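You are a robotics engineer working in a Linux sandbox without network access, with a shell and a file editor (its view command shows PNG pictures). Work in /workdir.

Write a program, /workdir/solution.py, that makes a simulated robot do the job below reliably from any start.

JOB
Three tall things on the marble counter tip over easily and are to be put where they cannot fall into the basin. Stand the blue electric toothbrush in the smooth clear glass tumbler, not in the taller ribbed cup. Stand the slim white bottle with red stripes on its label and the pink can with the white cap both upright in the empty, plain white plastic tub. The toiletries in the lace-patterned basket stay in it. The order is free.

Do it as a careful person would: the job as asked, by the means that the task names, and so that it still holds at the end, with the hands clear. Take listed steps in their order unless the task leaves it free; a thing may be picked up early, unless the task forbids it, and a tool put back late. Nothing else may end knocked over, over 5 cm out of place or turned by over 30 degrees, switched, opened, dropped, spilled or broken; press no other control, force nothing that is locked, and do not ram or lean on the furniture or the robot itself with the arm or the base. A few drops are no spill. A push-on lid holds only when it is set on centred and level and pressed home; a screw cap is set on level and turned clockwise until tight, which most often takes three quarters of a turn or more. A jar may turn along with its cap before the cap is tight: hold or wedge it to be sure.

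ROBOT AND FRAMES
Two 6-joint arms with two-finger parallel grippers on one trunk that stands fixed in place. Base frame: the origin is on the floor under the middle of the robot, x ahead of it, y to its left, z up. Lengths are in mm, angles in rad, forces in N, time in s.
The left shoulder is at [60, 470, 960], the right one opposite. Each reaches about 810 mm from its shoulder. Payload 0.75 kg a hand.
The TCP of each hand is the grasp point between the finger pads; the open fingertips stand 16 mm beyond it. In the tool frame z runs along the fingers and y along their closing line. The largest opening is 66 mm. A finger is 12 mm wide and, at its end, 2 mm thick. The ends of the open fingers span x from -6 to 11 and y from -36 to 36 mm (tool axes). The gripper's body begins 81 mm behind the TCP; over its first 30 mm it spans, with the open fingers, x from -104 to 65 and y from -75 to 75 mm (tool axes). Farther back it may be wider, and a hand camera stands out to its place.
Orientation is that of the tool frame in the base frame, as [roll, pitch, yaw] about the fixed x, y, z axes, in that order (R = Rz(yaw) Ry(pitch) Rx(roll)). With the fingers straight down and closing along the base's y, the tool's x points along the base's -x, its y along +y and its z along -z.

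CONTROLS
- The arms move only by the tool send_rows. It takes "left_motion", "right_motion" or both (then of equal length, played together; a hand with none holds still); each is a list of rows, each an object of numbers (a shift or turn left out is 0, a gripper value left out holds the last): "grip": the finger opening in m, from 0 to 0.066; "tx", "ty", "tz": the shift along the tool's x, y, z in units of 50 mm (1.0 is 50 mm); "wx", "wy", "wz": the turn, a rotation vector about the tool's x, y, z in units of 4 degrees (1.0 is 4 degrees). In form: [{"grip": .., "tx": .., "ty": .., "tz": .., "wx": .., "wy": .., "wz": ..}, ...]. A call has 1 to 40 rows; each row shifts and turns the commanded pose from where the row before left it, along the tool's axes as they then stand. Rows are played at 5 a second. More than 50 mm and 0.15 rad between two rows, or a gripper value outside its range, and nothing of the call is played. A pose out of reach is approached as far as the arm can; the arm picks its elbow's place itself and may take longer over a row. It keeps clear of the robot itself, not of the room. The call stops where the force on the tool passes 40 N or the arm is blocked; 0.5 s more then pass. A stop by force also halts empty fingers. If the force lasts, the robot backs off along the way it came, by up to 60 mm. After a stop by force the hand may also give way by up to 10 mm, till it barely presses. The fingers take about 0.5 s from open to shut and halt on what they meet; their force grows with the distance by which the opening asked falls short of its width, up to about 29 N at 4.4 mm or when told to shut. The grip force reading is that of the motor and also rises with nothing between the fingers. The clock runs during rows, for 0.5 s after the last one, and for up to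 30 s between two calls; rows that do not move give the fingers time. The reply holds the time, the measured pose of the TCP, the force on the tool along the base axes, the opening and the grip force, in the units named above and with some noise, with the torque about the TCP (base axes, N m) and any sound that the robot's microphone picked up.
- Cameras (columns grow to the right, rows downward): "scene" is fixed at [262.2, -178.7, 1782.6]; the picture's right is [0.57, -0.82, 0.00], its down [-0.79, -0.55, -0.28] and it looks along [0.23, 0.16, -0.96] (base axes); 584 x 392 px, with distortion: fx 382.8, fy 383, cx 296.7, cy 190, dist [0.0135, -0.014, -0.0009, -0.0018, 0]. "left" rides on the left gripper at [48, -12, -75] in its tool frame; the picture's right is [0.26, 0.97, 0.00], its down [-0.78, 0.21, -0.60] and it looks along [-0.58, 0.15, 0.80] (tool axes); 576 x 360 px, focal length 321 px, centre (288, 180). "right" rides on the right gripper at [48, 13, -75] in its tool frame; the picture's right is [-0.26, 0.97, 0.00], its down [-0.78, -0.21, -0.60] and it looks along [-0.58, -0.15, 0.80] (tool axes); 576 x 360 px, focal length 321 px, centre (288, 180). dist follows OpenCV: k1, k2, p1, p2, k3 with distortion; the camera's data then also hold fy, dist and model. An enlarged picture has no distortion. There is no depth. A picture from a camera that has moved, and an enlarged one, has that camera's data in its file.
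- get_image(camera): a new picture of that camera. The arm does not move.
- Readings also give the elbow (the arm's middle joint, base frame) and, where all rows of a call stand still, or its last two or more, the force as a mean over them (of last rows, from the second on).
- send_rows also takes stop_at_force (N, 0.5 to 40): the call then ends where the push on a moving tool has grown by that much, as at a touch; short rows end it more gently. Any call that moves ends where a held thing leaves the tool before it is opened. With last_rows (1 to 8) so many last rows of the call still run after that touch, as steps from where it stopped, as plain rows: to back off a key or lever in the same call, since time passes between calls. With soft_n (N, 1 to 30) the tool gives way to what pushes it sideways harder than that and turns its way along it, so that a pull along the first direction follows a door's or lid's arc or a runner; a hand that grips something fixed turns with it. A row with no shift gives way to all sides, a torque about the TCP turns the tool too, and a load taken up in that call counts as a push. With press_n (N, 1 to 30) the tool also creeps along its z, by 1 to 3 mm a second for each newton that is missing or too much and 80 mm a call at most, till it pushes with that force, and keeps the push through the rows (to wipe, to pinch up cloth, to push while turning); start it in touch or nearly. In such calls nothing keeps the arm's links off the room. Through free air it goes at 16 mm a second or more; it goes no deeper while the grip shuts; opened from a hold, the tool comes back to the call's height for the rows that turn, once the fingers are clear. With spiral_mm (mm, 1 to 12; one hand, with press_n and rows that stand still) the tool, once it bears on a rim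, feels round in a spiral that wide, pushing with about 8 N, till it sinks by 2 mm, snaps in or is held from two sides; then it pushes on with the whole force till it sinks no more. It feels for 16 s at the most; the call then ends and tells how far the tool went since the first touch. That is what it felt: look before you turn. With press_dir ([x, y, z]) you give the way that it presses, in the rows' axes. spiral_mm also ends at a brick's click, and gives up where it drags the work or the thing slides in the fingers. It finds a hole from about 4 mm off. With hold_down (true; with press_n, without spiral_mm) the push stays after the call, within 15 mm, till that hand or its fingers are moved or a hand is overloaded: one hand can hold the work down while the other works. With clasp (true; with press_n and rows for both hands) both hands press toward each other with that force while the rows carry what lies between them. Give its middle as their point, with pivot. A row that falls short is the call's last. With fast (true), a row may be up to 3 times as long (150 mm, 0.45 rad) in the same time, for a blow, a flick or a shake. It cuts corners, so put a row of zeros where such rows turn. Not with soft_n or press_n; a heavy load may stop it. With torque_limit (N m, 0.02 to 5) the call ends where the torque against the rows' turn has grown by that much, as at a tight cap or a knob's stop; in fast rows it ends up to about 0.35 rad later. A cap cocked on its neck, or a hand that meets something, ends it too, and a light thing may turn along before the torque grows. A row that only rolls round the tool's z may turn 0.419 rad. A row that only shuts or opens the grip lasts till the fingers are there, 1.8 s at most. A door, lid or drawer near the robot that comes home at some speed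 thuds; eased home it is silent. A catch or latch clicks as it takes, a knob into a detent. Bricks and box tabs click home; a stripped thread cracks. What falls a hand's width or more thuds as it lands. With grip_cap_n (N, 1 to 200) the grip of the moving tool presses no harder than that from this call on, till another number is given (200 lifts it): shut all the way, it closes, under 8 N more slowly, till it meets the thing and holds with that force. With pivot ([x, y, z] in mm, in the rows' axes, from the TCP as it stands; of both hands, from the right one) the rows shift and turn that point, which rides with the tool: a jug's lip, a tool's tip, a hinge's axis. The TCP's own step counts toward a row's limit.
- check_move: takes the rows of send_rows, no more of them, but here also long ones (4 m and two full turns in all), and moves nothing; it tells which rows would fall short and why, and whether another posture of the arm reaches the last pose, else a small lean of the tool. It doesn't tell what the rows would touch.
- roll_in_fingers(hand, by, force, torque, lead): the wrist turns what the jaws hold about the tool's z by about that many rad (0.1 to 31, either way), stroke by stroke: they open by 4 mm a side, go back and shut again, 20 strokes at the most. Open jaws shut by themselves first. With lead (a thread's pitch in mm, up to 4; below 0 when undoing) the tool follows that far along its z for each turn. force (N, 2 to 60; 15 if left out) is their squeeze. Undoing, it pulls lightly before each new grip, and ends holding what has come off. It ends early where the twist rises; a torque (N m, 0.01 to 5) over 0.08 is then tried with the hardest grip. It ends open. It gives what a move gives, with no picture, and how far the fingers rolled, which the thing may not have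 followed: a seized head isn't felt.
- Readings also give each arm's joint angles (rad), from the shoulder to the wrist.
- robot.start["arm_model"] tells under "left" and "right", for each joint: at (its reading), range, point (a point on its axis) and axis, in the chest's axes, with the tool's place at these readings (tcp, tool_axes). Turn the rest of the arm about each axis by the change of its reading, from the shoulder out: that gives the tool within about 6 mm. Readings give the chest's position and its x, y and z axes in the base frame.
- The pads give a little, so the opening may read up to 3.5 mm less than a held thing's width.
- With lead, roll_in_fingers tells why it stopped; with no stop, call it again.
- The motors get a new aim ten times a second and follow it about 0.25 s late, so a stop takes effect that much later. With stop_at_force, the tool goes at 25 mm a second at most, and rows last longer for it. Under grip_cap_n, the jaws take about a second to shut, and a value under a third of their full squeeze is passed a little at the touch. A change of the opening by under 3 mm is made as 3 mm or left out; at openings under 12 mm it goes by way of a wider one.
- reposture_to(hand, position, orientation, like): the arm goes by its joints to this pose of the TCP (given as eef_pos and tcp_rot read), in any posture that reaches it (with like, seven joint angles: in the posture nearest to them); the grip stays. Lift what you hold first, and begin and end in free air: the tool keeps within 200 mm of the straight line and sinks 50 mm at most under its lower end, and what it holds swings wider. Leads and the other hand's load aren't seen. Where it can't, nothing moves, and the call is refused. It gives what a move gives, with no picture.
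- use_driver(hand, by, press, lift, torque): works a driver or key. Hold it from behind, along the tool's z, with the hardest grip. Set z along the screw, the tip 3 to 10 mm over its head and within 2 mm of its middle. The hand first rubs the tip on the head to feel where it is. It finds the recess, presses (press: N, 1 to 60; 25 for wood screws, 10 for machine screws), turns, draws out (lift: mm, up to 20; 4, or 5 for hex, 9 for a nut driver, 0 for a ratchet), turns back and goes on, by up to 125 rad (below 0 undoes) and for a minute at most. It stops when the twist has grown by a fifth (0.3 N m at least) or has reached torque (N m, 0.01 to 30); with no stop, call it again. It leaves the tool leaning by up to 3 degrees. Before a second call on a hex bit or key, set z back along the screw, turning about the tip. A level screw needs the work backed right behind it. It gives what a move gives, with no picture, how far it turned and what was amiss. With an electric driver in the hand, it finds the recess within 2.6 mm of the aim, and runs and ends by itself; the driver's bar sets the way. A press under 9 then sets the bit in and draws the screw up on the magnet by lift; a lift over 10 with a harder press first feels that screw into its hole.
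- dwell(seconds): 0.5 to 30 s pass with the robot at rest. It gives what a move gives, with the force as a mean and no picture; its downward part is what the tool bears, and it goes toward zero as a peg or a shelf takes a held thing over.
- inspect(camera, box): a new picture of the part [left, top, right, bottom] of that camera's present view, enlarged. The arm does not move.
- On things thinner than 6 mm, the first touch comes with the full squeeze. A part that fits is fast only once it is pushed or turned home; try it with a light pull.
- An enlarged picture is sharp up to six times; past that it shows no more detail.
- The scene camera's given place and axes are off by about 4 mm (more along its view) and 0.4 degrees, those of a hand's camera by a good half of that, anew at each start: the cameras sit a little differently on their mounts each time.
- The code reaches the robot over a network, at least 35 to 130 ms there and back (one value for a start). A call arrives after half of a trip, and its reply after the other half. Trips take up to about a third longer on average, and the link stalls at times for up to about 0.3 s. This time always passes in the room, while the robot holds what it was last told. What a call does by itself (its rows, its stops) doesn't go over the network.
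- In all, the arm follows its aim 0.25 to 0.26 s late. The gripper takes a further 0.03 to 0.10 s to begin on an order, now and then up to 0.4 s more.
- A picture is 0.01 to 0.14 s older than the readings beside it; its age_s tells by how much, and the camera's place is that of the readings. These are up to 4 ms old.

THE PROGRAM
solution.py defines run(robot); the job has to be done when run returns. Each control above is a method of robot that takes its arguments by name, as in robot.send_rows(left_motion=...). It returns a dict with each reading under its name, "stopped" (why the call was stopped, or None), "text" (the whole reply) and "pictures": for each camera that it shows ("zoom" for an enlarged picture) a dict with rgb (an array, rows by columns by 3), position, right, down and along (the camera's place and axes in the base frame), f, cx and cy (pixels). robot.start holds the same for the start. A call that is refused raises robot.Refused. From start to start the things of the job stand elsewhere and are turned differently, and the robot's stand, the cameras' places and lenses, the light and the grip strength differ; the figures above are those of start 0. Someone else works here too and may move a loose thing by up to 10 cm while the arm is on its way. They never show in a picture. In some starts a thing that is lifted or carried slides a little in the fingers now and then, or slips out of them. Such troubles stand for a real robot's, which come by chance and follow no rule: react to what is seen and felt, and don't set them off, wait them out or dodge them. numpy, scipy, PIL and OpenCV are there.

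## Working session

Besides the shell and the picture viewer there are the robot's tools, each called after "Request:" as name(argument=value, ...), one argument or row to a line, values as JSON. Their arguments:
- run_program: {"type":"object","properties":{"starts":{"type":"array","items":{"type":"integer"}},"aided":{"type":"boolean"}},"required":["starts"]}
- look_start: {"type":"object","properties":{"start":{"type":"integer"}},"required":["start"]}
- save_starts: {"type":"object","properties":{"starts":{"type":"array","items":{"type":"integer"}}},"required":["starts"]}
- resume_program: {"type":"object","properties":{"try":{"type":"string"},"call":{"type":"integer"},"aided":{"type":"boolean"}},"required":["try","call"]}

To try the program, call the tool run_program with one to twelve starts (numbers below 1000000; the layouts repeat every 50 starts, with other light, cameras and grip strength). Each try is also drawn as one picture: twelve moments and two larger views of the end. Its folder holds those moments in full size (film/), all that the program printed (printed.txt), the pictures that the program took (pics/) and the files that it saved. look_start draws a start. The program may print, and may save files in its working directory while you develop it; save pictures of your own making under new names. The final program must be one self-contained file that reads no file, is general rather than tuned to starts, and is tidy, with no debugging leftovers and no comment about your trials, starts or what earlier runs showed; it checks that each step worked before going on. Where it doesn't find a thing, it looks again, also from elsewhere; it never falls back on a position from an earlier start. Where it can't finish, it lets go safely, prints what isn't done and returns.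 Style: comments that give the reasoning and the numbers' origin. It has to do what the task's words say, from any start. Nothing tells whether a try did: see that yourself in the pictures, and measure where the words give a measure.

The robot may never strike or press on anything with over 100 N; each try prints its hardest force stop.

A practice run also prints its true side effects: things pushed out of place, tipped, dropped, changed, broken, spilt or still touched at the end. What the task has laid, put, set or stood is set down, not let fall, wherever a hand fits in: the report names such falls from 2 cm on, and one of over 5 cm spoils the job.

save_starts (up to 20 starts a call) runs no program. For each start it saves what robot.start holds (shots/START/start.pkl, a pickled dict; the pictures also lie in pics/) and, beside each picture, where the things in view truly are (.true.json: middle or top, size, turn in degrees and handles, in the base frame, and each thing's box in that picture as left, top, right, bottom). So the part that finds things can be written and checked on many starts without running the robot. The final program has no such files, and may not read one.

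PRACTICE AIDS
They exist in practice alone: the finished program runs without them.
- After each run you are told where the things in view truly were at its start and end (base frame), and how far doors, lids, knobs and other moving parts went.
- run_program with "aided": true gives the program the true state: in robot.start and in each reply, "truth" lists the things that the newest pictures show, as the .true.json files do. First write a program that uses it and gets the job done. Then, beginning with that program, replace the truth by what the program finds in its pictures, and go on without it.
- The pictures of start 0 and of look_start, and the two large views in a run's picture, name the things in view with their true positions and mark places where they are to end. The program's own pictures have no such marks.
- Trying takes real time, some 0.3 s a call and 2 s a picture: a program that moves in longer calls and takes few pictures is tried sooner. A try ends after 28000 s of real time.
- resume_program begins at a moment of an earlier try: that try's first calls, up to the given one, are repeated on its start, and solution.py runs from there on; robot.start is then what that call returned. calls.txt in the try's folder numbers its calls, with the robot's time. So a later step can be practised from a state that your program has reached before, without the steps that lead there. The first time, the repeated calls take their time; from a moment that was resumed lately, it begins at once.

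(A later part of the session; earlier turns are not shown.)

```bash
cd /workdir; cat src/d_plan.py src/e_drive.py src/f_cam.py
```

```text
# ---------------------------------------------------------------------------
# Choosing the order, the arm and the hand's bearing. No thing is in reach from
# straight above, so each is taken on a slant and set down at that same slant.
# ---------------------------------------------------------------------------

STAND_OFF = 75.0  # from here the hand comes straight in; the tips are then clear of the can
HOVER = 22.0  # a carried foot waits this high over a rim
LIFT = 25.0  # a thing rises straight by this much before it is carried off
TOO_TIGHT = 4.0  # a cost at which the hand would surely brush something
SLANTS = np.radians(np.arange(-60, 61, 6))  # of the fingers, from square toward a thing's foot
BEARINGS = np.radians(np.arange(-90, 121, 7.5))  # round a standing thing, from ahead to inward
BANKS = np.radians(np.arange(-48, 49, 8))  # round a fallen thing, from straight above


@dataclass
class Job:
    """One thing's move: the arm, its grip, and its poses at the take and the set-down."""
    side: str
    grip: Grip
    take: np.ndarray
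    put: np.ndarray
    goal: Thing
    cost: float

    @property
    def name(self):
        return self.goal.name


def square_to(axis, pose):
    """The way that the fingers point, but for its part along an axis."""
    z = axes_of(pose)[..., 2]
    return unit(z - (z @ axis)[..., None] * axis)


def way_in(pose, axis):
    """Direction of the last approach. At half the slant, the camera sees the thing well."""
    return unit(axes_of(pose)[..., 2] + square_to(axis, pose))


def backed_off(pose, axis, distance):
    return shifted(pose, -distance * way_in(pose, axis))


def poses_at(side, thing, grip, slants):
    """The hand's poses for a grip on a thing, for every slant and way round it."""
    fall = np.arctan2(thing.axis[1], thing.axis[0])
    rounds = -SIDE[side] * BEARINGS if thing.axis[2] > 0.6 else fall + BANKS
    slant, yaw = np.meshgrid(slants, rounds, indexing="ij")
    poses = np.dstack([grip.height * UP + grip.depth * heading(yaw), yaw, slant, 0 * yaw])
    if thing.upright:
        return shifted(poses, thing.foot)
    # The poses tip over with the thing.
    tip = Rotation.from_rotvec(np.arccos(thing.axis[2]) * heading(fall + np.pi / 2)).as_matrix()
    poses = pose_of(thing.foot + poses[..., :3] @ tip.T, tip @ axes_of(poses), PARK[side])
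    # The yaw counts the way round that the wrist's last joint takes to get there.
    _, wrist, angles, _ = posture(side, poses)
    out = wrist - SHOULDER[side]
    rough = np.arctan2(out[..., 1], out[..., 0]) - angles[..., 2]
    poses[..., 3] = rough + wrap(poses[..., 3] - rough)
    return poses


def in_vessel(thing):
    """Whether a thing rests on a vessel's floor, which lies higher than the marble."""
    return thing.bottom > COUNTER + 1


def headroom(thing):
    """How far a thing has to go straight up, or come straight down, to pass what is round it."""
    return COUNTER + RIM[HOME[thing.name]] + HOVER - thing.bottom if in_vessel(thing) else LIFT


def pose_costs(side, poses, thing, solids, opening):
    """Cost, for each pose, of coming in to a thing and rising from it."""
    rise = headroom(thing)
    above = shifted(poses, rise * UP) if in_vessel(thing) else raised(side, poses, rise)
    stages = np.stack([backed_off(poses, thing.axis, STAND_OFF * k / 3) for k in range(4)]
                      + [(poses + above) / 2, above], -2)
    reachable = posture(side, stages)[3].min(-1) > 0
    if not thing.upright and not in_vessel(thing):
        stages = shifted(stages, 8 * UP)  # a fingertip may well graze the marble
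    cost = np.full(reachable.shape, np.inf)
    if reachable.any():
        danger = risk(*clearance(side, stages[reachable], solids, opening))
        cost[reachable] = danger.max(-1) + danger.mean(-1)
    return cost


def put_costs(side, goal, grip, slants, solids):
    puts = poses_at(side, goal, grip, slants)
    return puts, pose_costs(side, puts, goal, solids, grip.release)


def wrist_change(side, first, second):
    """A cost, for the arm's errors cancel best when the wrist stands alike at both ends."""
    return 0.03 * ((posture(side, first)[2] - posture(side, second)[2]) ** 2).sum(-1)


def by_cost(jobs):
    return sorted(jobs, key=lambda job: job.cost)


def redirected(job, spots, solids):
    """The job with the best of other spots to stand on, or None if none is in reach."""
    options = []
    for spot in spots:
        goal = Thing(job.name, spot, UP)
        (puts,), (costs,) = put_costs(job.side, goal, job.grip, job.put[4], solids)
        costs += wrist_change(job.side, job.take, puts)
        options.append(replace(job, put=puts[costs.argmin()], goal=goal, cost=costs.min()))
    return next((option for option in by_cost(options) if option.cost < TOO_TIGHT), None)


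def jobs_for(thing, goal, grip, solids):
    """The best way, for each arm and slant, to bring a thing to a goal; cheapest first."""
    slants = SLANTS
    if thing.upright:
        # Steeper than 30 degrees, the fingers would touch the brush's head.
        slants = SLANTS[(SLANTS > 0) & (SLANTS < (0.55 if thing.name == "brush" else np.inf))]
    jobs = []
    for side in SIDE:
        takes = poses_at(side, thing, grip, slants)
        take_cost = pose_costs(side, takes, thing, solids, grip.opening)
        rows = take_cost.min(-1) < TOO_TIGHT
        if not rows.any():
            continue
        takes, take_cost = takes[rows], take_cost[rows]
        puts, put_cost = put_costs(side, goal, grip, slants[rows], solids)
        total = take_cost[:, :, None] + put_cost[:, None]
        total += wrist_change(side, takes[:, :, None], puts[:, None])
        total += 0.1 * (slants[rows, None, None] - 0.7) ** 2  # the camera sees most at 40 degrees
        for k, table in enumerate(total):
            i, j = np.unravel_index(table.argmin(), table.shape)
            if table[i, j] < TOO_TIGHT:
                jobs.append(Job(side, grip, takes[k, i], puts[k, j], goal, table[i, j]))
    return by_cost(jobs)


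def in_tub_axes(tub, point):
    offset = point - tub.foot
    return np.stack([offset @ heading(tub.yaw), offset @ heading(tub.yaw + np.pi / 2)], -1)


def is_in(foot, vessel, margin=5):
    if vessel.name == "glass":
        return np.linalg.norm((foot - vessel.foot)[..., :2], axis=-1) < GLASS_RADIUS - margin
    return (np.abs(in_tub_axes(vessel, foot)) < TUB_FLOOR_HALF - margin).all(-1)


def spots_for(name, things):
    """Where a thing's foot may be set down."""
    vessel = things[HOME[name]]
    floor = vessel.foot + FLOOR[vessel.name] * UP
    if vessel.name == "glass":
        return [floor]
    axes = np.array([heading(vessel.yaw), heading(vessel.yaw + np.pi / 2)])
    mate = things.get("can" if name == "bottle" else "bottle")
    if mate is None or not is_in(mate.foot, vessel):
        # Toward a corner, 12 mm from two walls, which leaves the second one the most room.
        return [floor + (TUB_FLOOR_HALF - 35) * (i, j) @ axes for i in (1, -1) for j in (1, -1)]
    places = grid(range(-26, 27), range(-44, 45))
    to_wall = (TUB_FLOOR_HALF - np.abs(places)).min(-1) - 23
    to_mate = np.linalg.norm(places - in_tub_axes(vessel, mate.foot), axis=-1) - 45
    # The slanted wall guides a foot, while a touch may topple the mate: it gets 7 mm more.
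    return [floor + places[np.minimum(to_wall, to_mate - 7).argmax()] @ axes]


def plan(todo, room, things):
    """Tries every order and spot. Gives the first moves, those of the best plan first."""
    firsts = []
    for name in todo:
        rest = [other for other in todo if other != name]
        solids = gather(room, things, without=[name])
        for spot in spots_for(name, things):
            goal = Thing(name, spot, UP)
            jobs = jobs_for(things[name], goal, GRIP[name], solids)
            later = 0.0
            if jobs and rest:
                after = plan(rest, room, {**things, name: goal})
                later = after[0].cost if after else 50.0
            firsts += [replace(job, cost=job.cost + later) for job in jobs[:4]]
    return by_cost(firsts)


def spare_spots(near, shift, solids):
    """Places on free marble, 35 mm apart or more, the nearest to a point first."""
    places = free_places(shift, 50)
    places = places[(gap_to(solids, places[:, None] + 45 * UP, 0) > 44)
                    & (marble_depth(places, shift) > 45)]
    return best_apart(places, -np.linalg.norm(places - near, axis=-1), 35, 30)


def rescues(thing, shift, solids):
    """Moves that stand a fallen thing on free marble, or lay it the right way round for that."""
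    def moves(goal, later=0.0):
        jobs = [job for grip in FALLEN_GRIPS[name] for job in jobs_for(thing, goal, grip, solids)[:2]]
        # Held level and far from its middle, it may droop in the fingers.
        levers = [(job.grip.height - BALANCE[name]) * np.hypot(*thing.axis[:2]) for job in jobs]
        return [replace(job, cost=job.cost + later + (lever / 60) ** 2)
                for job, lever in zip(jobs, levers)]

    if in_vessel(thing) and thing.axis[2] < 0.25:
        return []  # so deep down, the open fingers would wedge themselves in the tub
    name, jobs, laid = thing.name, [], []
    for spot in spare_spots(thing.at(BALANCE[name]), shift, solids):
        stood = Thing(name, spot, UP)
        jobs += moves(stood)
        # To stand it, the fingers have to slant toward its foot, which is out of reach
        # if its top points away from the robot.
        for axis in heading(np.radians(np.arange(90, 271, 30))):
            goal = Thing(name, spot + radius_at(name, 0) * UP - BALANCE[name] * axis, axis)
            points = goal.at(np.linspace(0, length_of(name), 8))
            if gap_to(solids, points + 20 * UP, 0) > 32 and marble_depth(points, shift).min() > 45:
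                laid += [(goal, job.cost)
                         for job in jobs_for(goal, stood, FALLEN_GRIPS[name][0], solids)[:1]]
    for goal, later in sorted(laid, key=lambda pair: pair[1])[::3]:
        jobs += moves(goal, later + 0.5)
    return by_cost(jobs)


# ---------------------------------------------------------------------------
# Driving an arm
# ---------------------------------------------------------------------------

# Longest step of a row (five a second) in free air, with a load, and close to things.
FREE, CARRY, CLOSE = 36.0, 20.0, 9.0


class Arm:
    """One arm. Rows count from the commanded pose, so that is kept here as aim."""

    def __init__(self, robot, side):
        self.robot, self.side = robot, side
        self.pose = np.array([0, 0, 0, 0, np.pi / 2, 0.0])
        self.read(robot.start)
        self.aim = self.pose.copy()
        self.error = np.zeros(3)  # from the scene camera's places to the arm's readings
        camera, axes = View(robot.start["pictures"][side]), axes_of(self.pose)
        self.mount = (camera.position - self.pose[:3]) @ axes, camera.axes @ axes

    def read(self, reply):
        axes = Rotation.from_euler("xyz", reply[self.side + "_tcp_rot"]).as_matrix()
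        self.pose = pose_of(np.array(reply[self.side + "_eef_pos"]), axes, self.pose)
        self.width = reply[self.side + "_grip_width"]
        self.lift_force = reply[self.side + "_wrist_force"][2]

    def picture(self):
        """A picture by the hand's camera, whose place also tells where the tool has settled."""
        view = View(self.robot.get_image(camera=self.side)["pictures"][self.side])
        axes = view.axes.T @ self.mount[1]
        self.pose = pose_of(view.position - axes @ self.mount[0], axes, self.pose)
        return view

    def in_tool_axes(self, thing):
        axes = axes_of(self.pose)
        return Thing(thing.name, (thing.foot - self.pose[:3]) @ axes, thing.axis @ axes)

    def in_base_axes(self, held):
        axes = axes_of(self.pose)
        return Thing(held.name, self.pose[:3] + axes @ held.foot, axes @ held.axis)

    def send(self, poses, grip=None, **options):
        """Plays the poses as rows."""
        chain = np.vstack([self.aim, poses])
        axes = axes_of(chain)
        shifts = np.einsum("nji,nj->ni", axes[:-1], np.diff(chain[:, :3], axis=0)) / 50
        turns = Rotation.from_matrix(np.swapaxes(axes[:-1], 1, 2) @ axes[1:]).as_rotvec(True) / 4
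        rows = [dict(zip(("tx", "ty", "tz", "wx", "wy", "wz"), map(float, row)))
                for row in np.hstack([shifts, turns])]
        if grip is not None:
            for row, width in zip(rows, np.broadcast_to(grip, len(rows))):
                row["grip"] = float(np.clip(width, 0, OPEN)) / 1000
        try:
            reply = self.robot.send_rows(**{self.side + "_motion": rows}, **options)
        except self.robot.Refused as refusal:
            raise Stopped(f"a move of the {self.side} arm was refused: {refusal}") from None
        self.pose = chain[-1]
        self.read(reply)
        cut = reply["stopped"] or ("out of reach" if "out of reach" in reply["text"] else None)
        # A call that is cut short leaves the command where the tool is.
        self.aim = self.pose.copy() if cut else chain[-1]
        if cut:
            raise Stopped(f"the {self.side} arm was stopped: {cut}")

    def follow(self, path, pace, **options):
        """Goes along a path that begins at aim, easing in and out of it."""
        spin = np.abs(wrap(np.diff(posture(self.side, path)[2], axis=0))).max(-1)
        turns = Rotation.from_matrix(axes_of(path))
        turn = (turns[:-1].inv() * turns[1:]).magnitude()
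        # At the free pace a row turns the tool by 0.13 rad at most (0.15 is the limit),
        # and a joint of the wrist by 0.17.
        steps = np.maximum.reduce([path_steps(path), 275 * turn, 210 * spin]) + 1e-6
        way = np.concatenate([[0], np.cumsum(steps)])
        pieces = int(way[-1] / pace / 34) + 1  # a call takes 40 rows
        count = int(way[-1] / pieces / pace) + 3
        speed = np.minimum(np.minimum(np.arange(count) + 1, count - np.arange(count)), 3)
        for piece in range(pieces):
            marks = (piece + np.cumsum(speed) / speed.sum()) * way[-1] / pieces
            self.send(np.column_stack([np.interp(marks, way, c) for c in path.T]), **options)

    def go(self, goal, pace=CLOSE, **options):
        """Moves the command straight to goal."""
        self.follow(np.linspace(self.aim, goal, 12), pace, **options)

    def shift(self, by, pace=CLOSE, **options):
        self.go(shifted(self.aim, by), pace, **options)

    def step_to(self, goal, pace=CLOSE, **options):
        """Moves by what is missing to goal.

        The soft joints rest up to 15 mm off the command, by much the same as long
        as the way goes on alike; so a few steps one after another end within 2 mm.
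        """
        self.go(self.aim + goal - self.pose, pace, **options)

    def grip(self, width, rows):
        """Brings the fingers to a width by degrees, so that they don't knock."""
        self.send(np.tile(self.aim, (rows + 1, 1)), np.linspace(self.width, width, rows)[[*range(rows), -1]])


# ---------------------------------------------------------------------------
# Pictures
# ---------------------------------------------------------------------------

GRAIN = 0.03  # a change of log brightness per pixel that grain and soft shade stay under


class View:
    """A picture with its camera: a pinhole, as enlarged and hand pictures are."""

    def __init__(self, picture):
        self.rgb = picture["rgb"]
        self.position = np.asarray(picture["position"], float)
        self.axes = np.array([picture["right"], picture["down"], picture["along"]], float)
        self.f = picture["f"]
        self.centre = np.array([picture["cx"], picture["cy"]]) - 0.5  # in array indices
        self.size = np.array(self.rgb.shape[1::-1])

    def project(self, points):
        local = (points - self.position) @ self.axes.T
        return local[..., :2] / np.maximum(local[..., 2:], 1.0) * self.f + self.centre

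    def pixels_per_mm(self, point):
        return self.f / np.linalg.norm(point - self.position)

    @cached_property
    def tints(self):
        """Logarithms of red and blue over green, which the light's strength leaves alone.

        They are about (0, 0) for white, (0.35, -0.35) for the marble, (0.9, 0) for the
        can and (-0.6, 0.45) for the brush; colour casts move them by 0.07. The third
        is 0 for what is as dark as the robot, and 1 for what is lighter.
        """
        image = np.log(cv2.GaussianBlur(self.rgb.astype(np.float32), (0, 0), 0.8) + 8)
        return image[..., 0] - image[..., 1], image[..., 2] - image[..., 1], ramp(image.max(-1), 3.5, 4.2)

    @cached_property
    def colours(self):
        """How white, pink and blue each pixel is, from 0 to 1; nothing counts as bare."""
        red, blue, lit = self.tints
        return np.dstack([ramp(np.hypot(red, blue), 0.42, 0.22) * lit,
                          ramp(red + blue, 0.2, 0.4) * ramp(red, 0.1, 0.25),
                          ramp(blue - red, 0.3, 0.6), np.zeros_like(lit)])

    @cached_property
    def marble(self):
        red, blue, lit = self.tints
        return ramp(red - blue, 0.25, 0.45) * ramp(-blue, 0.08, 0.18) * lit

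    @cached_property
    def edges(self):
        """Each pixel's edge as (cos, sin) of its normal's doubled angle.

        It is 1 long on the crest of any clear edge, faint or strong, so that a white
        cap before grey tiles counts as much as a black finger does.
        """
        image = np.log(self.rgb.astype(np.float32) + 16)
        # Taking off a wider blur leaves little of the soft shading on round things.
        image = cv2.GaussianBlur(image, (0, 0), 0.7) - cv2.GaussianBlur(image, (0, 0), 3.0)
        gy, gx = np.gradient(image, axis=(0, 1))
        xx, yy, xy = (gx * gx).mean(-1), (gy * gy).mean(-1), (gx * gy).mean(-1)
        crest = cv2.dilate(xx + yy, np.ones((7, 7))) + GRAIN ** 2
        return np.dstack([xx - yy, 2 * xy]) / crest[..., None]

    @cached_property
    def busy(self):
        return cv2.GaussianBlur(np.linalg.norm(self.edges, axis=-1), (0, 0), 5)

    def blurred_edges(self, blur):
        """The edges, widened for a rough search; their crests stay 1 high."""
        return cv2.GaussianBlur(self.edges, (0, 0), blur) * np.float32(np.hypot(1, blur))


def sample(image, pixels):
    """The image at pixels of shape (n, m, 2); 0 outside of it."""
    return cv2.remap(image, pixels.astype(np.float32), None, cv2.INTER_LINEAR)


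def enlarge(robot, low, high, tiles=1):
    """The scene camera's view of a box, pieced together from tiles x tiles enlargements."""
    whole = View(robot.start["pictures"]["scene"])
    pixels = whole.project(grid(*zip(low, high)))
    first = np.clip(pixels.min(0), 0, whole.size - 40)
    last = np.clip(pixels.max(0), first + 40, whole.size)
    step = (last - first) / tiles
    parts = []
    for cell in itertools.product(range(tiles), repeat=2):
        box = np.concatenate([np.maximum(first + step * cell - 4, 0),
                              np.minimum(first + step * cell + step + 4, whole.size)])
        parts.append(robot.inspect(camera="scene", box=[int(b) for b in box])["pictures"]["zoom"])
    if tiles == 1:
        return View(parts[0])
    f = min(part["f"] for part in parts)
    centre = (whole.centre - first) * f / whole.f
    size = tuple(int(n) for n in (last - first) * f / whole.f)
    total = np.zeros(size[::-1] + (4,), np.float32)
    for part in map(View, parts):
        scale = f / part.f
        move = np.column_stack([scale * np.eye(2), centre - scale * part.centre])
        # Each has its own exposure. They fade into one another, lest the seam pass for an edge.
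        x, y = (np.minimum(np.arange(n), np.arange(n)[::-1]).clip(0.1, 30) for n in part.size)
        weighted = np.dstack([part.rgb, np.ones(part.size[::-1])]) * np.outer(y, x)[..., None]
        total += cv2.warpAffine(weighted.astype(np.float32), move, size)
    rgb = (total[..., :3] / np.maximum(total[..., 3:], 1e-6)).round().astype(np.uint8)
    return View({**parts[0], "rgb": rgb, "f": f, "cx": centre[0] + 0.5, "cy": centre[1] + 0.5})
```

```bash
cd /workdir; cat src/g_fit.py src/h_hand.py
```

```text
# ---------------------------------------------------------------------------
# Fitting shapes to a picture. A shape is drawn for many guesses at once, as
# strokes, which should lie on edges, and patches, which should show a colour.
# ---------------------------------------------------------------------------

class Lathe:
    """How a round thing looks. Angles round its axis count from the camera's side."""

    def __init__(self, name):
        profile = PROFILE[name]
        knots = np.vstack([(0, 0), profile, (profile[-1, 0], 0)]).astype(float)
        sides = np.diff(knots, axis=0)
        self.knots = knots[:-1]
        self.normals = unit(sides[:, ::-1] * [-1, 1]) + [0, 1e-9]  # (along, outward)
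        # Either half of the outline climbs each band of the profile at the angle where
        # that turns away from the camera, and runs round the knots from band to band.
        # A stroke's end is (height, radius, band, other band, share of the other's angle).
        strokes, patches = [], []
        tops, colours = map(np.array, zip(*PAINT[name]))
        for band, (knot, side) in enumerate(zip(knots, sides)):
            length = np.linalg.norm(side)
            turn = np.linalg.det(self.normals[[band, band - 1]])
            if band and turn > 0:
                cuts = np.linspace(0, 1, 2 + int(knot[1] / 4 * min(1, 2 * turn)))
                strokes += [[(*knot, band - 1, band, t) for t in pair]
                            for pair in itertools.pairwise(cuts)]
            if side[0] > 0:
                cuts = np.linspace(0, 1, 2 + int(length / 7))
                strokes += [[(*(knot + t * side), band, band, 0) for t in pair]
                            for pair in itertools.pairwise(cuts)]
            # Patches are 18 mm long at most, and end where the paint changes.
            changes = (tops[(tops > knot[0]) & (tops < knot[0] + side[0])] - knot[0]) / side[0]
            for low, high in itertools.pairwise([0, *changes, 1]) if band else ():
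                cuts = np.linspace(low, high, 2 + int(length * (high - low) / 18))
                patches += [(*(knot + (a + b) / 2 * side), band, share, length * (b - a))
                            for a, b in itertools.pairwise(cuts)
                            for share in (-0.7, -0.24, 0.24, 0.7)]
        weights = [1.0] * len(strokes)
        for height, weight in SEAMS[name]:
            # The angle of band 0, the foot's underside, stands for 0 here. A seam round
            # the very top runs the other way, as it encloses the bright top face.
            band = np.searchsorted(profile[:, 0], height)
            cuts = np.linspace(0, 1, 6)[::1 if height == length_of(name) else -1]
            strokes += [[(height, radius_at(name, height), 0, band, t) for t in pair]
                        for pair in itertools.pairwise(cuts)]
            weights += [weight] * 5
        self.stroke_table, self.weights = np.array(strokes), np.array(weights)
        self.patch_table = np.array(patches)
        self.stroke_colours = colours[np.searchsorted(tops, self.stroke_table[:, 0, 0])]
        self.patch_colours = colours[np.searchsorted(tops, self.patch_table[:, 0])]
        self.plain = self.patch_table[:, 0] > PLAIN_FROM[name]

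    def seen_from(self, eye, foot, axis):
        """The things' own axes, the eye in them, and the angle where each band turns away."""
        along = ((eye - foot) * axis).sum(-1, keepdims=True)
        toward = eye - foot - along * axis
        apart = np.linalg.norm(toward, axis=-1, keepdims=True) + 1e-6
        frame = np.stack([axis, toward / apart, np.cross(axis, toward) / apart], 1)
        slope = self.normals[:, 0] / self.normals[:, 1]
        cone = self.knots[:, 1] - slope * (along - self.knots[:, 0])
        limits = np.arccos(np.clip(cone / apart, -1, 1))
        limits[:, 0] = 0
        return frame, along, apart, limits

    @staticmethod
    def points(foot, frame, height, radius, angle):
        local = np.stack([np.broadcast_to(height, angle.shape), radius * np.cos(angle),
                          radius * np.sin(angle)], -1)
        return foot[:, None] + local @ frame

    def strokes(self, eye, foot, axis):
        frame, along, _, limits = self.seen_from(eye, foot, axis)
        height, radius, first, second, share = self.stroke_table.reshape(-1, 5).T
        angle = limits[:, first.astype(int)] * (1 - share) + limits[:, second.astype(int)] * share
        # A band that faces the camera all round, or nowhere, has no outline.
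        shown = (first != second) | ((angle > 0) & (angle < np.pi))
        # Except from well above, a seam round the very top is the outline itself.
        shown &= (first > 0) | (height < self.knots[-1, 0]) | (along > height + 200)
        right, left = (self.points(foot, frame, height, radius, s * angle) for s in (1, -1))
        starts = np.hstack([right[:, ::2], left[:, 1::2]])
        ends = np.hstack([right[:, 1::2], left[:, ::2]])
        weights = np.tile(shown[:, ::2] * self.weights, 2)
        return starts, ends, weights, np.tile(self.stroke_colours, 2)

    def patches(self, eye, foot, axis):
        frame, along, apart, limits = self.seen_from(eye, foot, axis)
        height, radius, band, share, length = self.patch_table.T
        limit, normal = limits[:, band.astype(int)], self.normals[band.astype(int)]
        angle = limit * share
        facing = normal[:, 0] * (along - height) + normal[:, 1] * (apart * np.cos(angle) - radius)
        area = np.maximum(facing, 0) * length * radius * limit
        area /= area.sum(-1, keepdims=True) + 1e-9
        return self.points(foot, frame, height, radius, angle), area, self.patch_colours


LATHES = {name: Lathe(name) for name in PROFILE}


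def pick(found, colours):
    return found[:, np.arange(len(colours)), colours]


class Judge:
    """Tells how well shapes fit a picture, forgiving about blur pixels of misfit.

    The last four are numbers or maps over the picture: how much an edge, a white
    and a blue pixel count there, and whether the view is free.
    """

    def __init__(self, view, blur, edge=1.0, white=1.0, blue=1.0, seen=1.0):
        self.view, self.blur = view, blur
        inside = np.pad(np.ones(view.size[::-1] - 12, np.float32), 6)  # the border is no edge
        ones = np.ones_like(inside)
        self.edges = np.dstack([view.blurred_edges(blur) * (ones * edge)[..., None], inside * seen])
        colours = view.colours * np.dstack([ones * white, ones, ones * blue, ones])
        self.colours = cv2.GaussianBlur(colours, (0, 0), blur)
        # Seen at a grazing angle, as along an outline, pink and blue turn pale.
        self.rims = np.maximum(self.colours, self.colours[..., :1] * np.float32([1, 0.6, 0.6, 0]))

    def outline(self, starts, ends, weight, colours, doubt=60):
        """How much of the strokes lies on edges and parts their colour from another.

        Strokes run anticlockwise round their colour. doubt pixels of them are taken to
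        fail, so that no short piece wins by chance. Also gives the share in sight.
        """
        a, b = self.view.project(starts), self.view.project(ends)
        dx, dy = np.moveaxis(b - a, -1, 0)
        length = np.hypot(dx, dy) + 1e-6
        middle, outward = (a + b) / 2, np.stack([-dy, dx], -1) / length[..., None]
        found = sample(self.edges, middle)
        edge = ((dy * dy - dx * dx) * found[..., 0] - 2 * dx * dy * found[..., 1]) / length ** 2
        near = 1.5 + self.blur
        inner, outer, beyond = (pick(sample(self.rims, middle + d * outward), colours)
                                for d in (-near, near, near + 6))
        # White in shade may be duller than what is round it. Pink and blue must not go on
        # beyond, else a highlight within them would pass for their outline.
        step = np.where(np.equal(colours, WHITE), np.maximum(inner - outer, 0),
                        inner - np.maximum(outer, beyond))
        length = length * weight + 1e-9
        seen = length * found[..., 2]
        matched = (seen * (np.minimum(edge, 1) + 0.7 * step)).sum(-1)
        return matched / (seen.sum(-1) + doubt), seen.sum(-1) / length.sum(-1)

    def paint(self, points, area, colours):
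        """How much of what is in sight of the patches shows their colours."""
        pixels = self.view.project(points)
        area = area * sample(self.edges, pixels)[..., 2]
        return (area * pick(sample(self.colours, pixels), colours)).sum(-1) / (area.sum(-1) + 0.1)

    def mean(self, image, points, area):
        """The mean of a map over those of the patches that are in sight."""
        pixels = self.view.project(points)
        area = area * sample(self.edges, pixels)[..., 2]
        return (area * sample(image, pixels)).sum(-1) / (area.sum(-1) + 0.01)


def in_parts(score, guesses):
    return np.concatenate([score(guesses[i:i + 2000]) for i in range(0, len(guesses), 2000)])


def best_apart(guesses, scores, apart, count):
    """The best guesses, each differing from all better ones by more than apart."""
    order = np.argsort(-scores)[:4000]
    picks = []
    while len(order) and len(picks) < count:
        picks.append(guesses[order[0]])
        order = order[(np.abs(guesses[order] - picks[-1]) > apart).any(-1)]
    return np.array(picks)


def climb(score, guesses, spread, rounds):
    """Improves each guess by random tries; gives them and their scores, best first.

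    The cloud of tries takes on the shape of its best ones, and so follows ridges.
    """
    rng = np.random.default_rng(0)
    count, size = guesses.shape
    cloud = np.tile(np.diag(np.square(spread, dtype=float)), (count, 1, 1))
    for _ in range(rounds):
        steps = rng.standard_normal((count, 64, size)) @ np.linalg.cholesky(cloud).swapaxes(1, 2)
        steps[:, 0] = 0
        scores = score((guesses[:, None] + steps).reshape(-1, size)).reshape(count, -1)
        elite = np.take_along_axis(steps, np.argsort(-scores)[:, :8, None], 1)
        guesses = guesses + np.average(elite, 1, 0.7 ** np.arange(8))
        cloud = 0.45 * cloud + 0.55 * elite.swapaxes(1, 2) @ elite / 8
    scores = score(guesses)
    return guesses[np.argsort(-scores)], -np.sort(-scores)


# ---------------------------------------------------------------------------
# Seeing a thing between the fingers
# ---------------------------------------------------------------------------

def locate_close(view, guess, height, reach, lean):
    """Fits a thing near to a guess in a hand's picture; gives it and the fit's quality.

    reach is how far to search sideways, along the thing and away from the camera,
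    and lean how far to tilt it about the point at that height.
    The result is as the arm's readings have it, so that their errors cancel.
    """
    lathe, centre = LATHES[guess.name], guess.at(height)
    away = unit(centre - view.position)
    sideways = unit(np.cross(guess.axis, away))
    moves = np.array([sideways, guess.axis, away])
    leans = np.array([sideways, np.cross(sideways, guess.axis)])

    def place(g):
        axis = unit(guess.axis + g[:, 3:] @ leans)
        return centre + g[:, :3] @ moves - height * axis, axis

    def scorer(blur):
        judge = Judge(view, blur, white=0.25)  # the tiles and the basket are white too

        def score(g):
            foot, axis = place(g)
            points, area, _ = lathe.patches(view.position, foot, axis)
            return (judge.outline(*lathe.strokes(view.position, foot, axis), doubt=250)[0]
                    - 0.7 * judge.mean(view.busy, points, area * lathe.plain)
                    - 0.02 * ((g / [*reach, lean, lean / 2]) ** 2).sum(-1))
        return score

    # Each step moves the outline by 5 to 7 pixels.
    steps = np.array([0.022, 0.022, 0.075, 0, 0]) * np.linalg.norm(centre - view.position) + [0, 0, 0, 0.05, 0.03]
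    guesses = grid(*[step * np.arange(-int(r / step), int(r / step) + 1)
                     for r, step in zip([*reach, lean, 0], steps)])
    rough = scorer(4.0)
    guesses = best_apart(guesses, in_parts(rough, guesses), 1.5 * steps, 12)
    guesses, _ = climb(scorer(2.5), guesses, steps / 2, 5)
    guesses, scores = climb(scorer(0.8), guesses[:4], steps / 4, 14)
    foot, axis = place(guesses[:1])
    return Thing(guess.name, foot[0], axis[0]), scores[0]
```

```bash
cd /workdir; cat src/i_scene.py
```

```text
# ---------------------------------------------------------------------------
# Finding the room and the things in the scene camera's picture
# ---------------------------------------------------------------------------

def rounded_box(half, corner, count):
    """Points round a rectangle with round corners, anticlockwise; the last is the first."""
    angles = np.radians(np.arange(16) // 4 * 90 + np.arange(16) % 4 * 30)
    signs = np.repeat([(1, 1), (-1, 1), (-1, -1), (1, -1)], 4, 0)
    knots = signs * (np.asarray(half) - corner) + corner * heading(angles)[:, :2]
    knots = np.vstack([knots, knots[:1]])
    way = np.concatenate([[0], np.cumsum(np.linalg.norm(np.diff(knots, axis=0), axis=1))])
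    return np.column_stack([np.interp(np.linspace(0, way[-1], count), way, c) for c in knots.T])


RING = heading(np.linspace(0, 2 * np.pi, 48, endpoint=False))
LIP = rounded_box(TUB_HALF, TUB_CORNER, 60)
INNER_LIP = rounded_box(TUB_HALF - 7.2, TUB_CORNER - 6, 60)


def at_height(spots, height):
    return np.pad(spots[..., :2], [(0, 0)] * (spots.ndim - 1) + [(0, 1)],
                  constant_values=COUNTER + height)


def placed(outline, spots, height):
    """An outline (k, 2) set at each (x, y, yaw), at a height over the counter."""
    along, across = heading(spots[:, 2:3]), heading(spots[:, 2:3] + np.pi / 2)
    return at_height(spots[:, None], height) + outline[:, :1] * along + outline[:, 1:] * across


def rim_of(vessel):
    outline = (LIP + INNER_LIP) / 2 if vessel.name == "tub" else GLASS_RADIUS * RING[:, :2]
    return placed(outline, np.array([[*vessel.foot[:2], vessel.yaw]]), RIM[vessel.name])


def prism_points(solid):
    x, y, top, hx, hy, yaw, radius, wall = solid
    ring = rounded_box(np.array([hx, hy]) + radius + wall, radius + wall, 60)
    return np.vstack([placed(ring, np.array([[x, y, yaw]]), h) for h in (0, top - COUNTER)])


def band_points(thing):
    """Points round each band of a tall thing."""
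    across = np.linalg.svd(thing.axis[None])[2][1:]
    rings = [thing.at(h) + (r + 2) * RING[::3, :2] @ across for h, r in PROFILE[thing.name]]
    return [np.array(pair) for pair in zip(rings, rings[1:])]


def hull_mask(view, bodies):
    """1 where the picture shows any of the bodies, each given by points round it."""
    mask = np.zeros(view.rgb.shape[:2], np.float32)
    for points in bodies:
        pixels = np.clip(view.project(points.reshape(-1, 3)), -9999, 9999).astype(np.int32)
        cv2.fillConvexPoly(mask, cv2.convexHull(pixels), 1)
    return mask


def sphere_mask(view, centres, radii):
    mask = np.zeros(view.rgb.shape[:2], np.float32)
    sizes = radii * view.f / np.linalg.norm(centres - view.position, axis=-1)
    for pixel, size in zip(view.project(centres).clip(-9999, 9999).astype(int), sizes):
        cv2.circle(mask, tuple(map(int, pixel)), int(size), 1, -1)
    return mask


def marble_depth(points, shift):
    """How far points lie inside the marble's edges."""
    points = points[..., :2] - shift
    p = points[..., None, :] - MARBLE_EDGE[:-1]
    side = np.diff(MARBLE_EDGE, axis=0)
    share = np.clip((p * side).sum(-1) / (side * side).sum(-1), 0, 1)
    to_edge = np.linalg.norm(p - share[..., None] * side, axis=-1).min(-1)
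    front = np.interp(points[..., 1], *MARBLE_EDGE[:1:-1, ::-1].T)
    inside = (points[..., 0] > front) & (points < MARBLE_EDGE[1]).all(-1)
    to_basin = (np.linalg.norm((points - BASIN) / BASIN_HALF, axis=-1) - 1) * BASIN_HALF.mean()
    return np.minimum(np.where(inside, to_edge, -to_edge), to_basin)


def free_places(shift, margin):
    """Points on the marble, 10 mm apart, and at least margin from the fixtures."""
    places = grid(np.arange(250, 840, 10), np.arange(-450, 320, 10), [COUNTER]) + [*shift, 0]
    clear = gap_to(fixtures(shift), places[:, None] + (margin + 1) * UP, 0) > margin
    return places[clear & (marble_depth(places, shift) > 0)]


def find_shift(view):
    """The room's shift against the robot: that which lays the marble's edges on theirs."""
    points = grid(np.arange(220, 870, 7), np.arange(-480, 345, 7), [COUNTER])
    depth = marble_depth(points, 0)
    points, sign = points[np.abs(depth) < 14], np.sign(depth[np.abs(depth) < 14])
    marble = cv2.GaussianBlur(view.marble, (0, 0), 2) - np.float32(0.5)

    def score(shifts):
        return sample(marble, view.project(at_height(points[:, :2] + shifts[:, None], 0))) @ sign

    shifts = grid(np.arange(-80, 81, 8), np.arange(-200, 201, 8))
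    return climb(score, best_apart(shifts, score(shifts), 20, 3), [4, 4], 5)[0][0]


def near_last(spots, last):
    """1 at the place where a thing last stood, 0 from 25 mm away or if there is none."""
    return ramp(np.linalg.norm(spots[:, :2] - last.foot[:2], axis=-1), 25, 10) if last else 0


def find_tub(view, shift, places, last, seen):
    """The tub near one of the places, and its score: a white lip with two edges."""
    inside = np.vstack([LIP[::2] * 0.95, LIP[::4] * 0.6])
    weights = backdrop(view, shift, None)

    def scorer(blur):
        judge = Judge(view, blur, *weights, seen)

        def score(spots):
            total = 0.4 * judge.paint(placed(inside, spots, RIM["tub"]), 1 / len(inside),
                                      [WHITE] * len(inside))
            for ring, colour, weight in ((LIP, WHITE, 0.5), (INNER_LIP, BARE, 0.3)):
                points = placed(ring, spots, RIM["tub"])
                fit, sight = judge.outline(points[:, :-1], points[:, 1:], 1, [colour] * 59, 200)
                total += weight * fit
            return total * sight ** 0.2 + 0.15 * near_last(spots, last)
        return score

    pixels = view.pixels_per_mm(places.mean(0))
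    spots = np.vstack([places * [1, 1, 0] + yaw * UP for yaw in np.radians(np.arange(0, 180, 12))])
    spots = best_apart(spots, in_parts(scorer(5 * pixels), spots), [15, 15, 0.4], 8)
    spots, _ = climb(scorer(2 * pixels), spots, [4, 4, 0.08], 5)
    spots, scores = climb(scorer(0.8), spots[:3], [1.5, 1.5, 0.02], 8)
    return Thing("tub", at_height(spots[0], 0), UP, spots[0, 2]), scores[0]


def find_glass(view, places, last, seen):
    """The tumbler near one of the places, and its score: its rim is a thin dark ring.

    The ribbed cup's rim is not dark, nor is it of this size.
    """
    light = np.log(view.rgb[..., 0].astype(np.float32) + 16)  # the marble is lightest in red
    image = np.dstack([cv2.GaussianBlur(light, (0, 0), 0.8), np.ones_like(light) * seen])

    def score(spots):
        middle = at_height(spots[:, None], RIM["glass"])
        inner, ring, outer = (sample(image, view.project(middle + (GLASS_RADIUS + d) * RING))
                              for d in (-3.5, 0, 3.5))
        darker = np.clip((np.minimum(inner, outer) - ring)[..., 0] / 0.25, -1, 1)
        fit = (darker * ring[..., 1]).sum(-1) / (ring[..., 1].sum(-1) + 12)
        return fit + 0.12 * near_last(spots, last)

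    # The ring is 3 mm wide, so the search goes in steps of 2.5.
    spots = (places[:, None, :2] + grid(*[np.arange(-3.75, 4, 2.5)] * 2)).reshape(-1, 2)
    spots, scores = climb(score, best_apart(spots, in_parts(score, spots), 10, 3), [1, 1], 5)
    return Thing("glass", at_height(spots[0], 0), UP), scores[0]


def behind_tub(tub, eye, points):
    """Whether the tub's wall is in the way: the sight line crosses it once below the lip."""
    share = np.maximum(COUNTER + RIM["tub"] - points[..., 2:], 0) / (eye[2] - points[..., 2:])
    inside, over = ((np.abs(in_tub_axes(tub, p)) < TUB_HALF).all(-1)
                    for p in (points, points + share * (eye - points)))
    return inside != over


def lip_mask(view, tub):
    """1 on the tub's lip and 3 mm round it. Its white edges would pass for a bottle's."""
    pixels = view.project(rim_of(tub)).astype(np.int32)
    width = int(14 * view.pixels_per_mm(tub.foot))
    return cv2.polylines(np.zeros(view.rgb.shape[:2], np.float32), pixels, True, 1, width)


def footing(spots, things):
    """The points under the spots on which a thing would stand: counter or vessel's floor."""
    feet = at_height(spots, 0)
    for name in FLOOR.keys() & things.keys():
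        feet[..., 2] += FLOOR[name] * is_in(feet, things[name])
    return feet


def backdrop(view, shift, tub):
    """How much an edge, a white and a blue pixel tell of a tall thing, over the picture."""
    edge = view.project(at_height(MARBLE_EDGE + shift, 0)).astype(np.int32)
    marble = cv2.fillPoly(np.zeros_like(view.marble), [edge], 1)
    basin = hull_mask(view, [at_height(RING[:, :2] * BASIN_HALF + BASIN + shift, 0)])
    clutter = hull_mask(view, map(prism_points, fixtures(shift, walls=False)))
    white = (0.4 + 0.6 * marble * (1 - basin)) * (1 - 0.8 * clutter)
    if tub:
        # Inside it, only the caps are as bright as its lip.
        light = cv2.GaussianBlur(view.rgb[..., 1].astype(np.float32), (0, 0), 0.8)
        lip = float(np.quantile(sample(light, view.project(rim_of(tub))), 0.8)) + 1
        inside = hull_mask(view, map(prism_points, solids_of(tub)))
        white = np.where(inside, ramp(light / lip, 0.5, 0.95), white)
    return 1 - 0.6 * clutter, white, 1 - clutter  # the basket holds blue things too


def shape_fit(judge, name, foot, axis, tub):
    """Scores guesses at a tall thing in the scene; also gives the share in sight."""
    lathe, eye = LATHES[name], judge.view.position
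    starts, ends, weight, colours = lathe.strokes(eye, foot, axis)
    points, area, paints = lathe.patches(eye, foot, axis)
    if tub:
        weight = weight * ~behind_tub(tub, eye, starts)
        area = area * ~behind_tub(tub, eye, points)
    outline, sight = judge.outline(starts, ends, weight, colours)
    hue = BLUE if name == "brush" else PINK
    white, painted = area * (paints == WHITE), area * (paints == hue)
    there, beside = (judge.mean(judge.colours[..., hue], points, part) for part in (painted, white))
    if name == "bottle":
        # So thin a stripe is often matched by chance, so it only adds to a good outline.
        # Pink that spreads over what should be white is the can's.
        paint = 0.8 * outline * ramp(there - 2 * beside, 0.02, 0.3)
    else:
        # Little of the hue shows from straight above, but nothing else has any of it.
        paint = np.interp(there, (0.01, 0.06, 1), (0, 0.17, 0.45))
    # White proves nothing, as glare is white too; but marble in its place speaks against.
    # In the shade, up to a third of a white thing takes on the marble's tint.
    marble = judge.mean(judge.view.marble, points, white) * white.sum(-1) / (area.sum(-1) + 0.01)
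    return (outline + paint - 0.35 * ramp(marble, 0.33, 0.9)) * np.sqrt(sight), sight


def find_standing(judges, name, places, things, last):
    """The likeliest place of an upright thing, and its score. last is where it was."""
    def scorer(judge):
        def score(spots):
            feet = footing(spots, things)
            fit, sight = shape_fit(judge, name, feet, np.tile(UP, (len(feet), 1)), things.get("tub"))
            if last is None:
                return fit
            # Where it was, less proof will do, and none if that place is hidden.
            apart = np.linalg.norm(spots - last.foot[:2], axis=-1).clip(0, 25)
            return fit + (0.12 + 0.25 * (1 - sight)) * near_last(spots, last) - 1e-4 * apart
        return score

    rough, fine = map(scorer, judges)
    spots = (places[:, None, :2] + grid([-2.5, 2.5], [-2.5, 2.5])).reshape(-1, 2)
    spots, scores = climb(fine, best_apart(spots, in_parts(rough, spots), 7, 24), [2, 2], 6)
    return Thing(name, footing(spots[0], things), UP), scores[0]


def find_fallen(judges, name, places, things, room, last):
    """The likeliest pose of a thing that lies or leans, and its score. last is where it was."""
    half, solids = length_of(name) / 2, gather(room, things)
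    heights = np.arange(20, 2 * half - 5, 13)

    def place(g):
        """From the place of its middle, the bearing of its top and how steeply that rises."""
        rise = np.clip(g[:, 3:], 0, 1.33)  # any steeper, even the can would right itself
        axis = heading(g[:, 2]) * np.cos(rise) + UP * np.sin(rise)
        foot = footing(at_height(g, 0) - half * axis, things)
        return foot + radius_at(name, 0) * np.cos(rise) * UP, axis

    def misfit(g):
        """By how much it reaches into something, or its upper part rests on nothing."""
        foot, axis = place(g)
        centres = foot[:, None] + heights[:, None] * axis[:, None]
        gaps = gap_to(solids, centres[..., None, :], radius_at(name, heights)[:, None])
        return np.maximum(-gaps.min(-1), gaps[:, heights > 55].min(-1))

    def scorer(judge):
        def score(g):
            fit = shape_fit(judge, name, *place(g), things.get("tub"))[0]
            if last:  # more often than not, it has only toppled
                fit += 0.05 * ramp(np.linalg.norm(g[:, :2] - last.foot[:2], axis=-1), 160, 100)
            return fit - 0.3 * ramp(misfit(g), 5, 25) + 0.1 * np.minimum(g[:, 3], 0)
        return score

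    rough, fine = map(scorer, judges)
    turns = grid(np.radians(np.arange(0, 360, 10)), [0, 0.5, 0.75, 1, 1.2])
    guesses = np.hstack([np.repeat(places[:, :2], len(turns), 0), np.tile(turns, (len(places), 1))])
    guesses = guesses[in_parts(misfit, guesses) < 10]
    guesses = best_apart(guesses, in_parts(rough, guesses), [15, 15, 0.3, 0.3], 24)
    guesses, _ = climb(rough, guesses, [4, 4, 0.07, 0.1], 5)
    guesses, scores = climb(fine, guesses[:10], [2, 2, 0.03, 0.06], 10)
    foot, axis = place(guesses[:1])
    return Thing(name, foot[0], axis[0]), scores[0] - FALLEN_DOUBT[name]


# Scores that pass, about midway between the things' own and the best of anything else.
ENOUGH = {"tub": 0.52, "glass": 0.32, "brush": 0.3, "bottle": 0.27, "can": 0.36}
# With two more numbers to choose, chance fits of a fallen thing score that much higher.
FALLEN_DOUBT = {"brush": 0.27, "bottle": 0.08, "can": 0.08}
# No fallen thing scores as much as this when it is fitted as a standing one.
SURELY_STANDING = {"brush": 0.55, "bottle": 0.55, "can": 0.7}


def find_vessel(view, shift, name, last, seen):
    """A vessel, or None. If the place where it last stood is hidden, it is still there."""
    places = free_places(shift, 30)
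    hidden = last and np.mean(seen) < 1 and sample(seen, view.project(rim_of(last))).mean() < 0.6
    if hidden:
        places = places[np.linalg.norm(places - last.foot, axis=-1) < 135]  # 10 cm and some
    # Where it was, less proof will do; but a small part of a rim would not place it well.
    trusted = None if hidden else last
    if name == "tub":
        thing, score = find_tub(view, shift, places, trusted, seen)
    else:
        thing, score = find_glass(view, places, trusted, seen)
    note(name, score, thing, hidden)
    if hidden:  # the arm's own edges lend themselves to chance fits
        return thing if score > ENOUGH[name] + 0.1 else last
    return thing if score > ENOUGH[name] else None


def find_things(view, shift, known, seen=1.0, fallen=True, doubt=0.0):
    """The things that the picture shows where seen is 1; known is where they were.

    A tall thing has to pass by doubt more than usual, and is sought lying too if fallen.
    """
    things = {name: vessel for name in RIM
              if (vessel := find_vessel(view, shift, name, known.get(name), seen))}
    weights = backdrop(view, shift, things.get("tub"))
    if "tub" in things:
        seen = seen * (1 - lip_mask(view, things["tub"]))
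    room, places = fixtures(shift), free_places(shift, 10)
    blurs = 2 * view.pixels_per_mm(places.mean(0)), 0.8
    standing = {name: thing for name, thing in known.items() if thing.upright}
    # From above, one white cap is much like another: the surest thing is taken first,
    # and its part of the picture is then left out for the others.
    while names := [name for name in PROFILE if name not in things]:
        judges = [Judge(view, blur, *weights, seen) for blur in blurs]
        found = [find_standing(judges, name, places, things, standing.get(name)) for name in names]
        sure = [(thing, score) for thing, score in found if score > SURELY_STANDING[thing.name]]
        for thing, score in found[:] if fallen and not sure else ():
            rival = find_fallen(judges, thing.name, places, things, room, known.get(thing.name))
            # The cap of a standing thing also fits well to one that leans toward the camera.
            if rival[1] > score + 0.07 * (score > ENOUGH[thing.name]):
                found.append(rival)
        note("found", 0, *[x for pair in found for x in pair])
        thing, score = max(sure or found, key=lambda pair: pair[1] / ENOUGH[pair[0].name])
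        note(thing.name, score, thing)
        if score < ENOUGH[thing.name] + doubt:
            break
        things[thing.name] = thing
        seen = seen * (1 - hull_mask(view, band_points(thing)))
    return things
```

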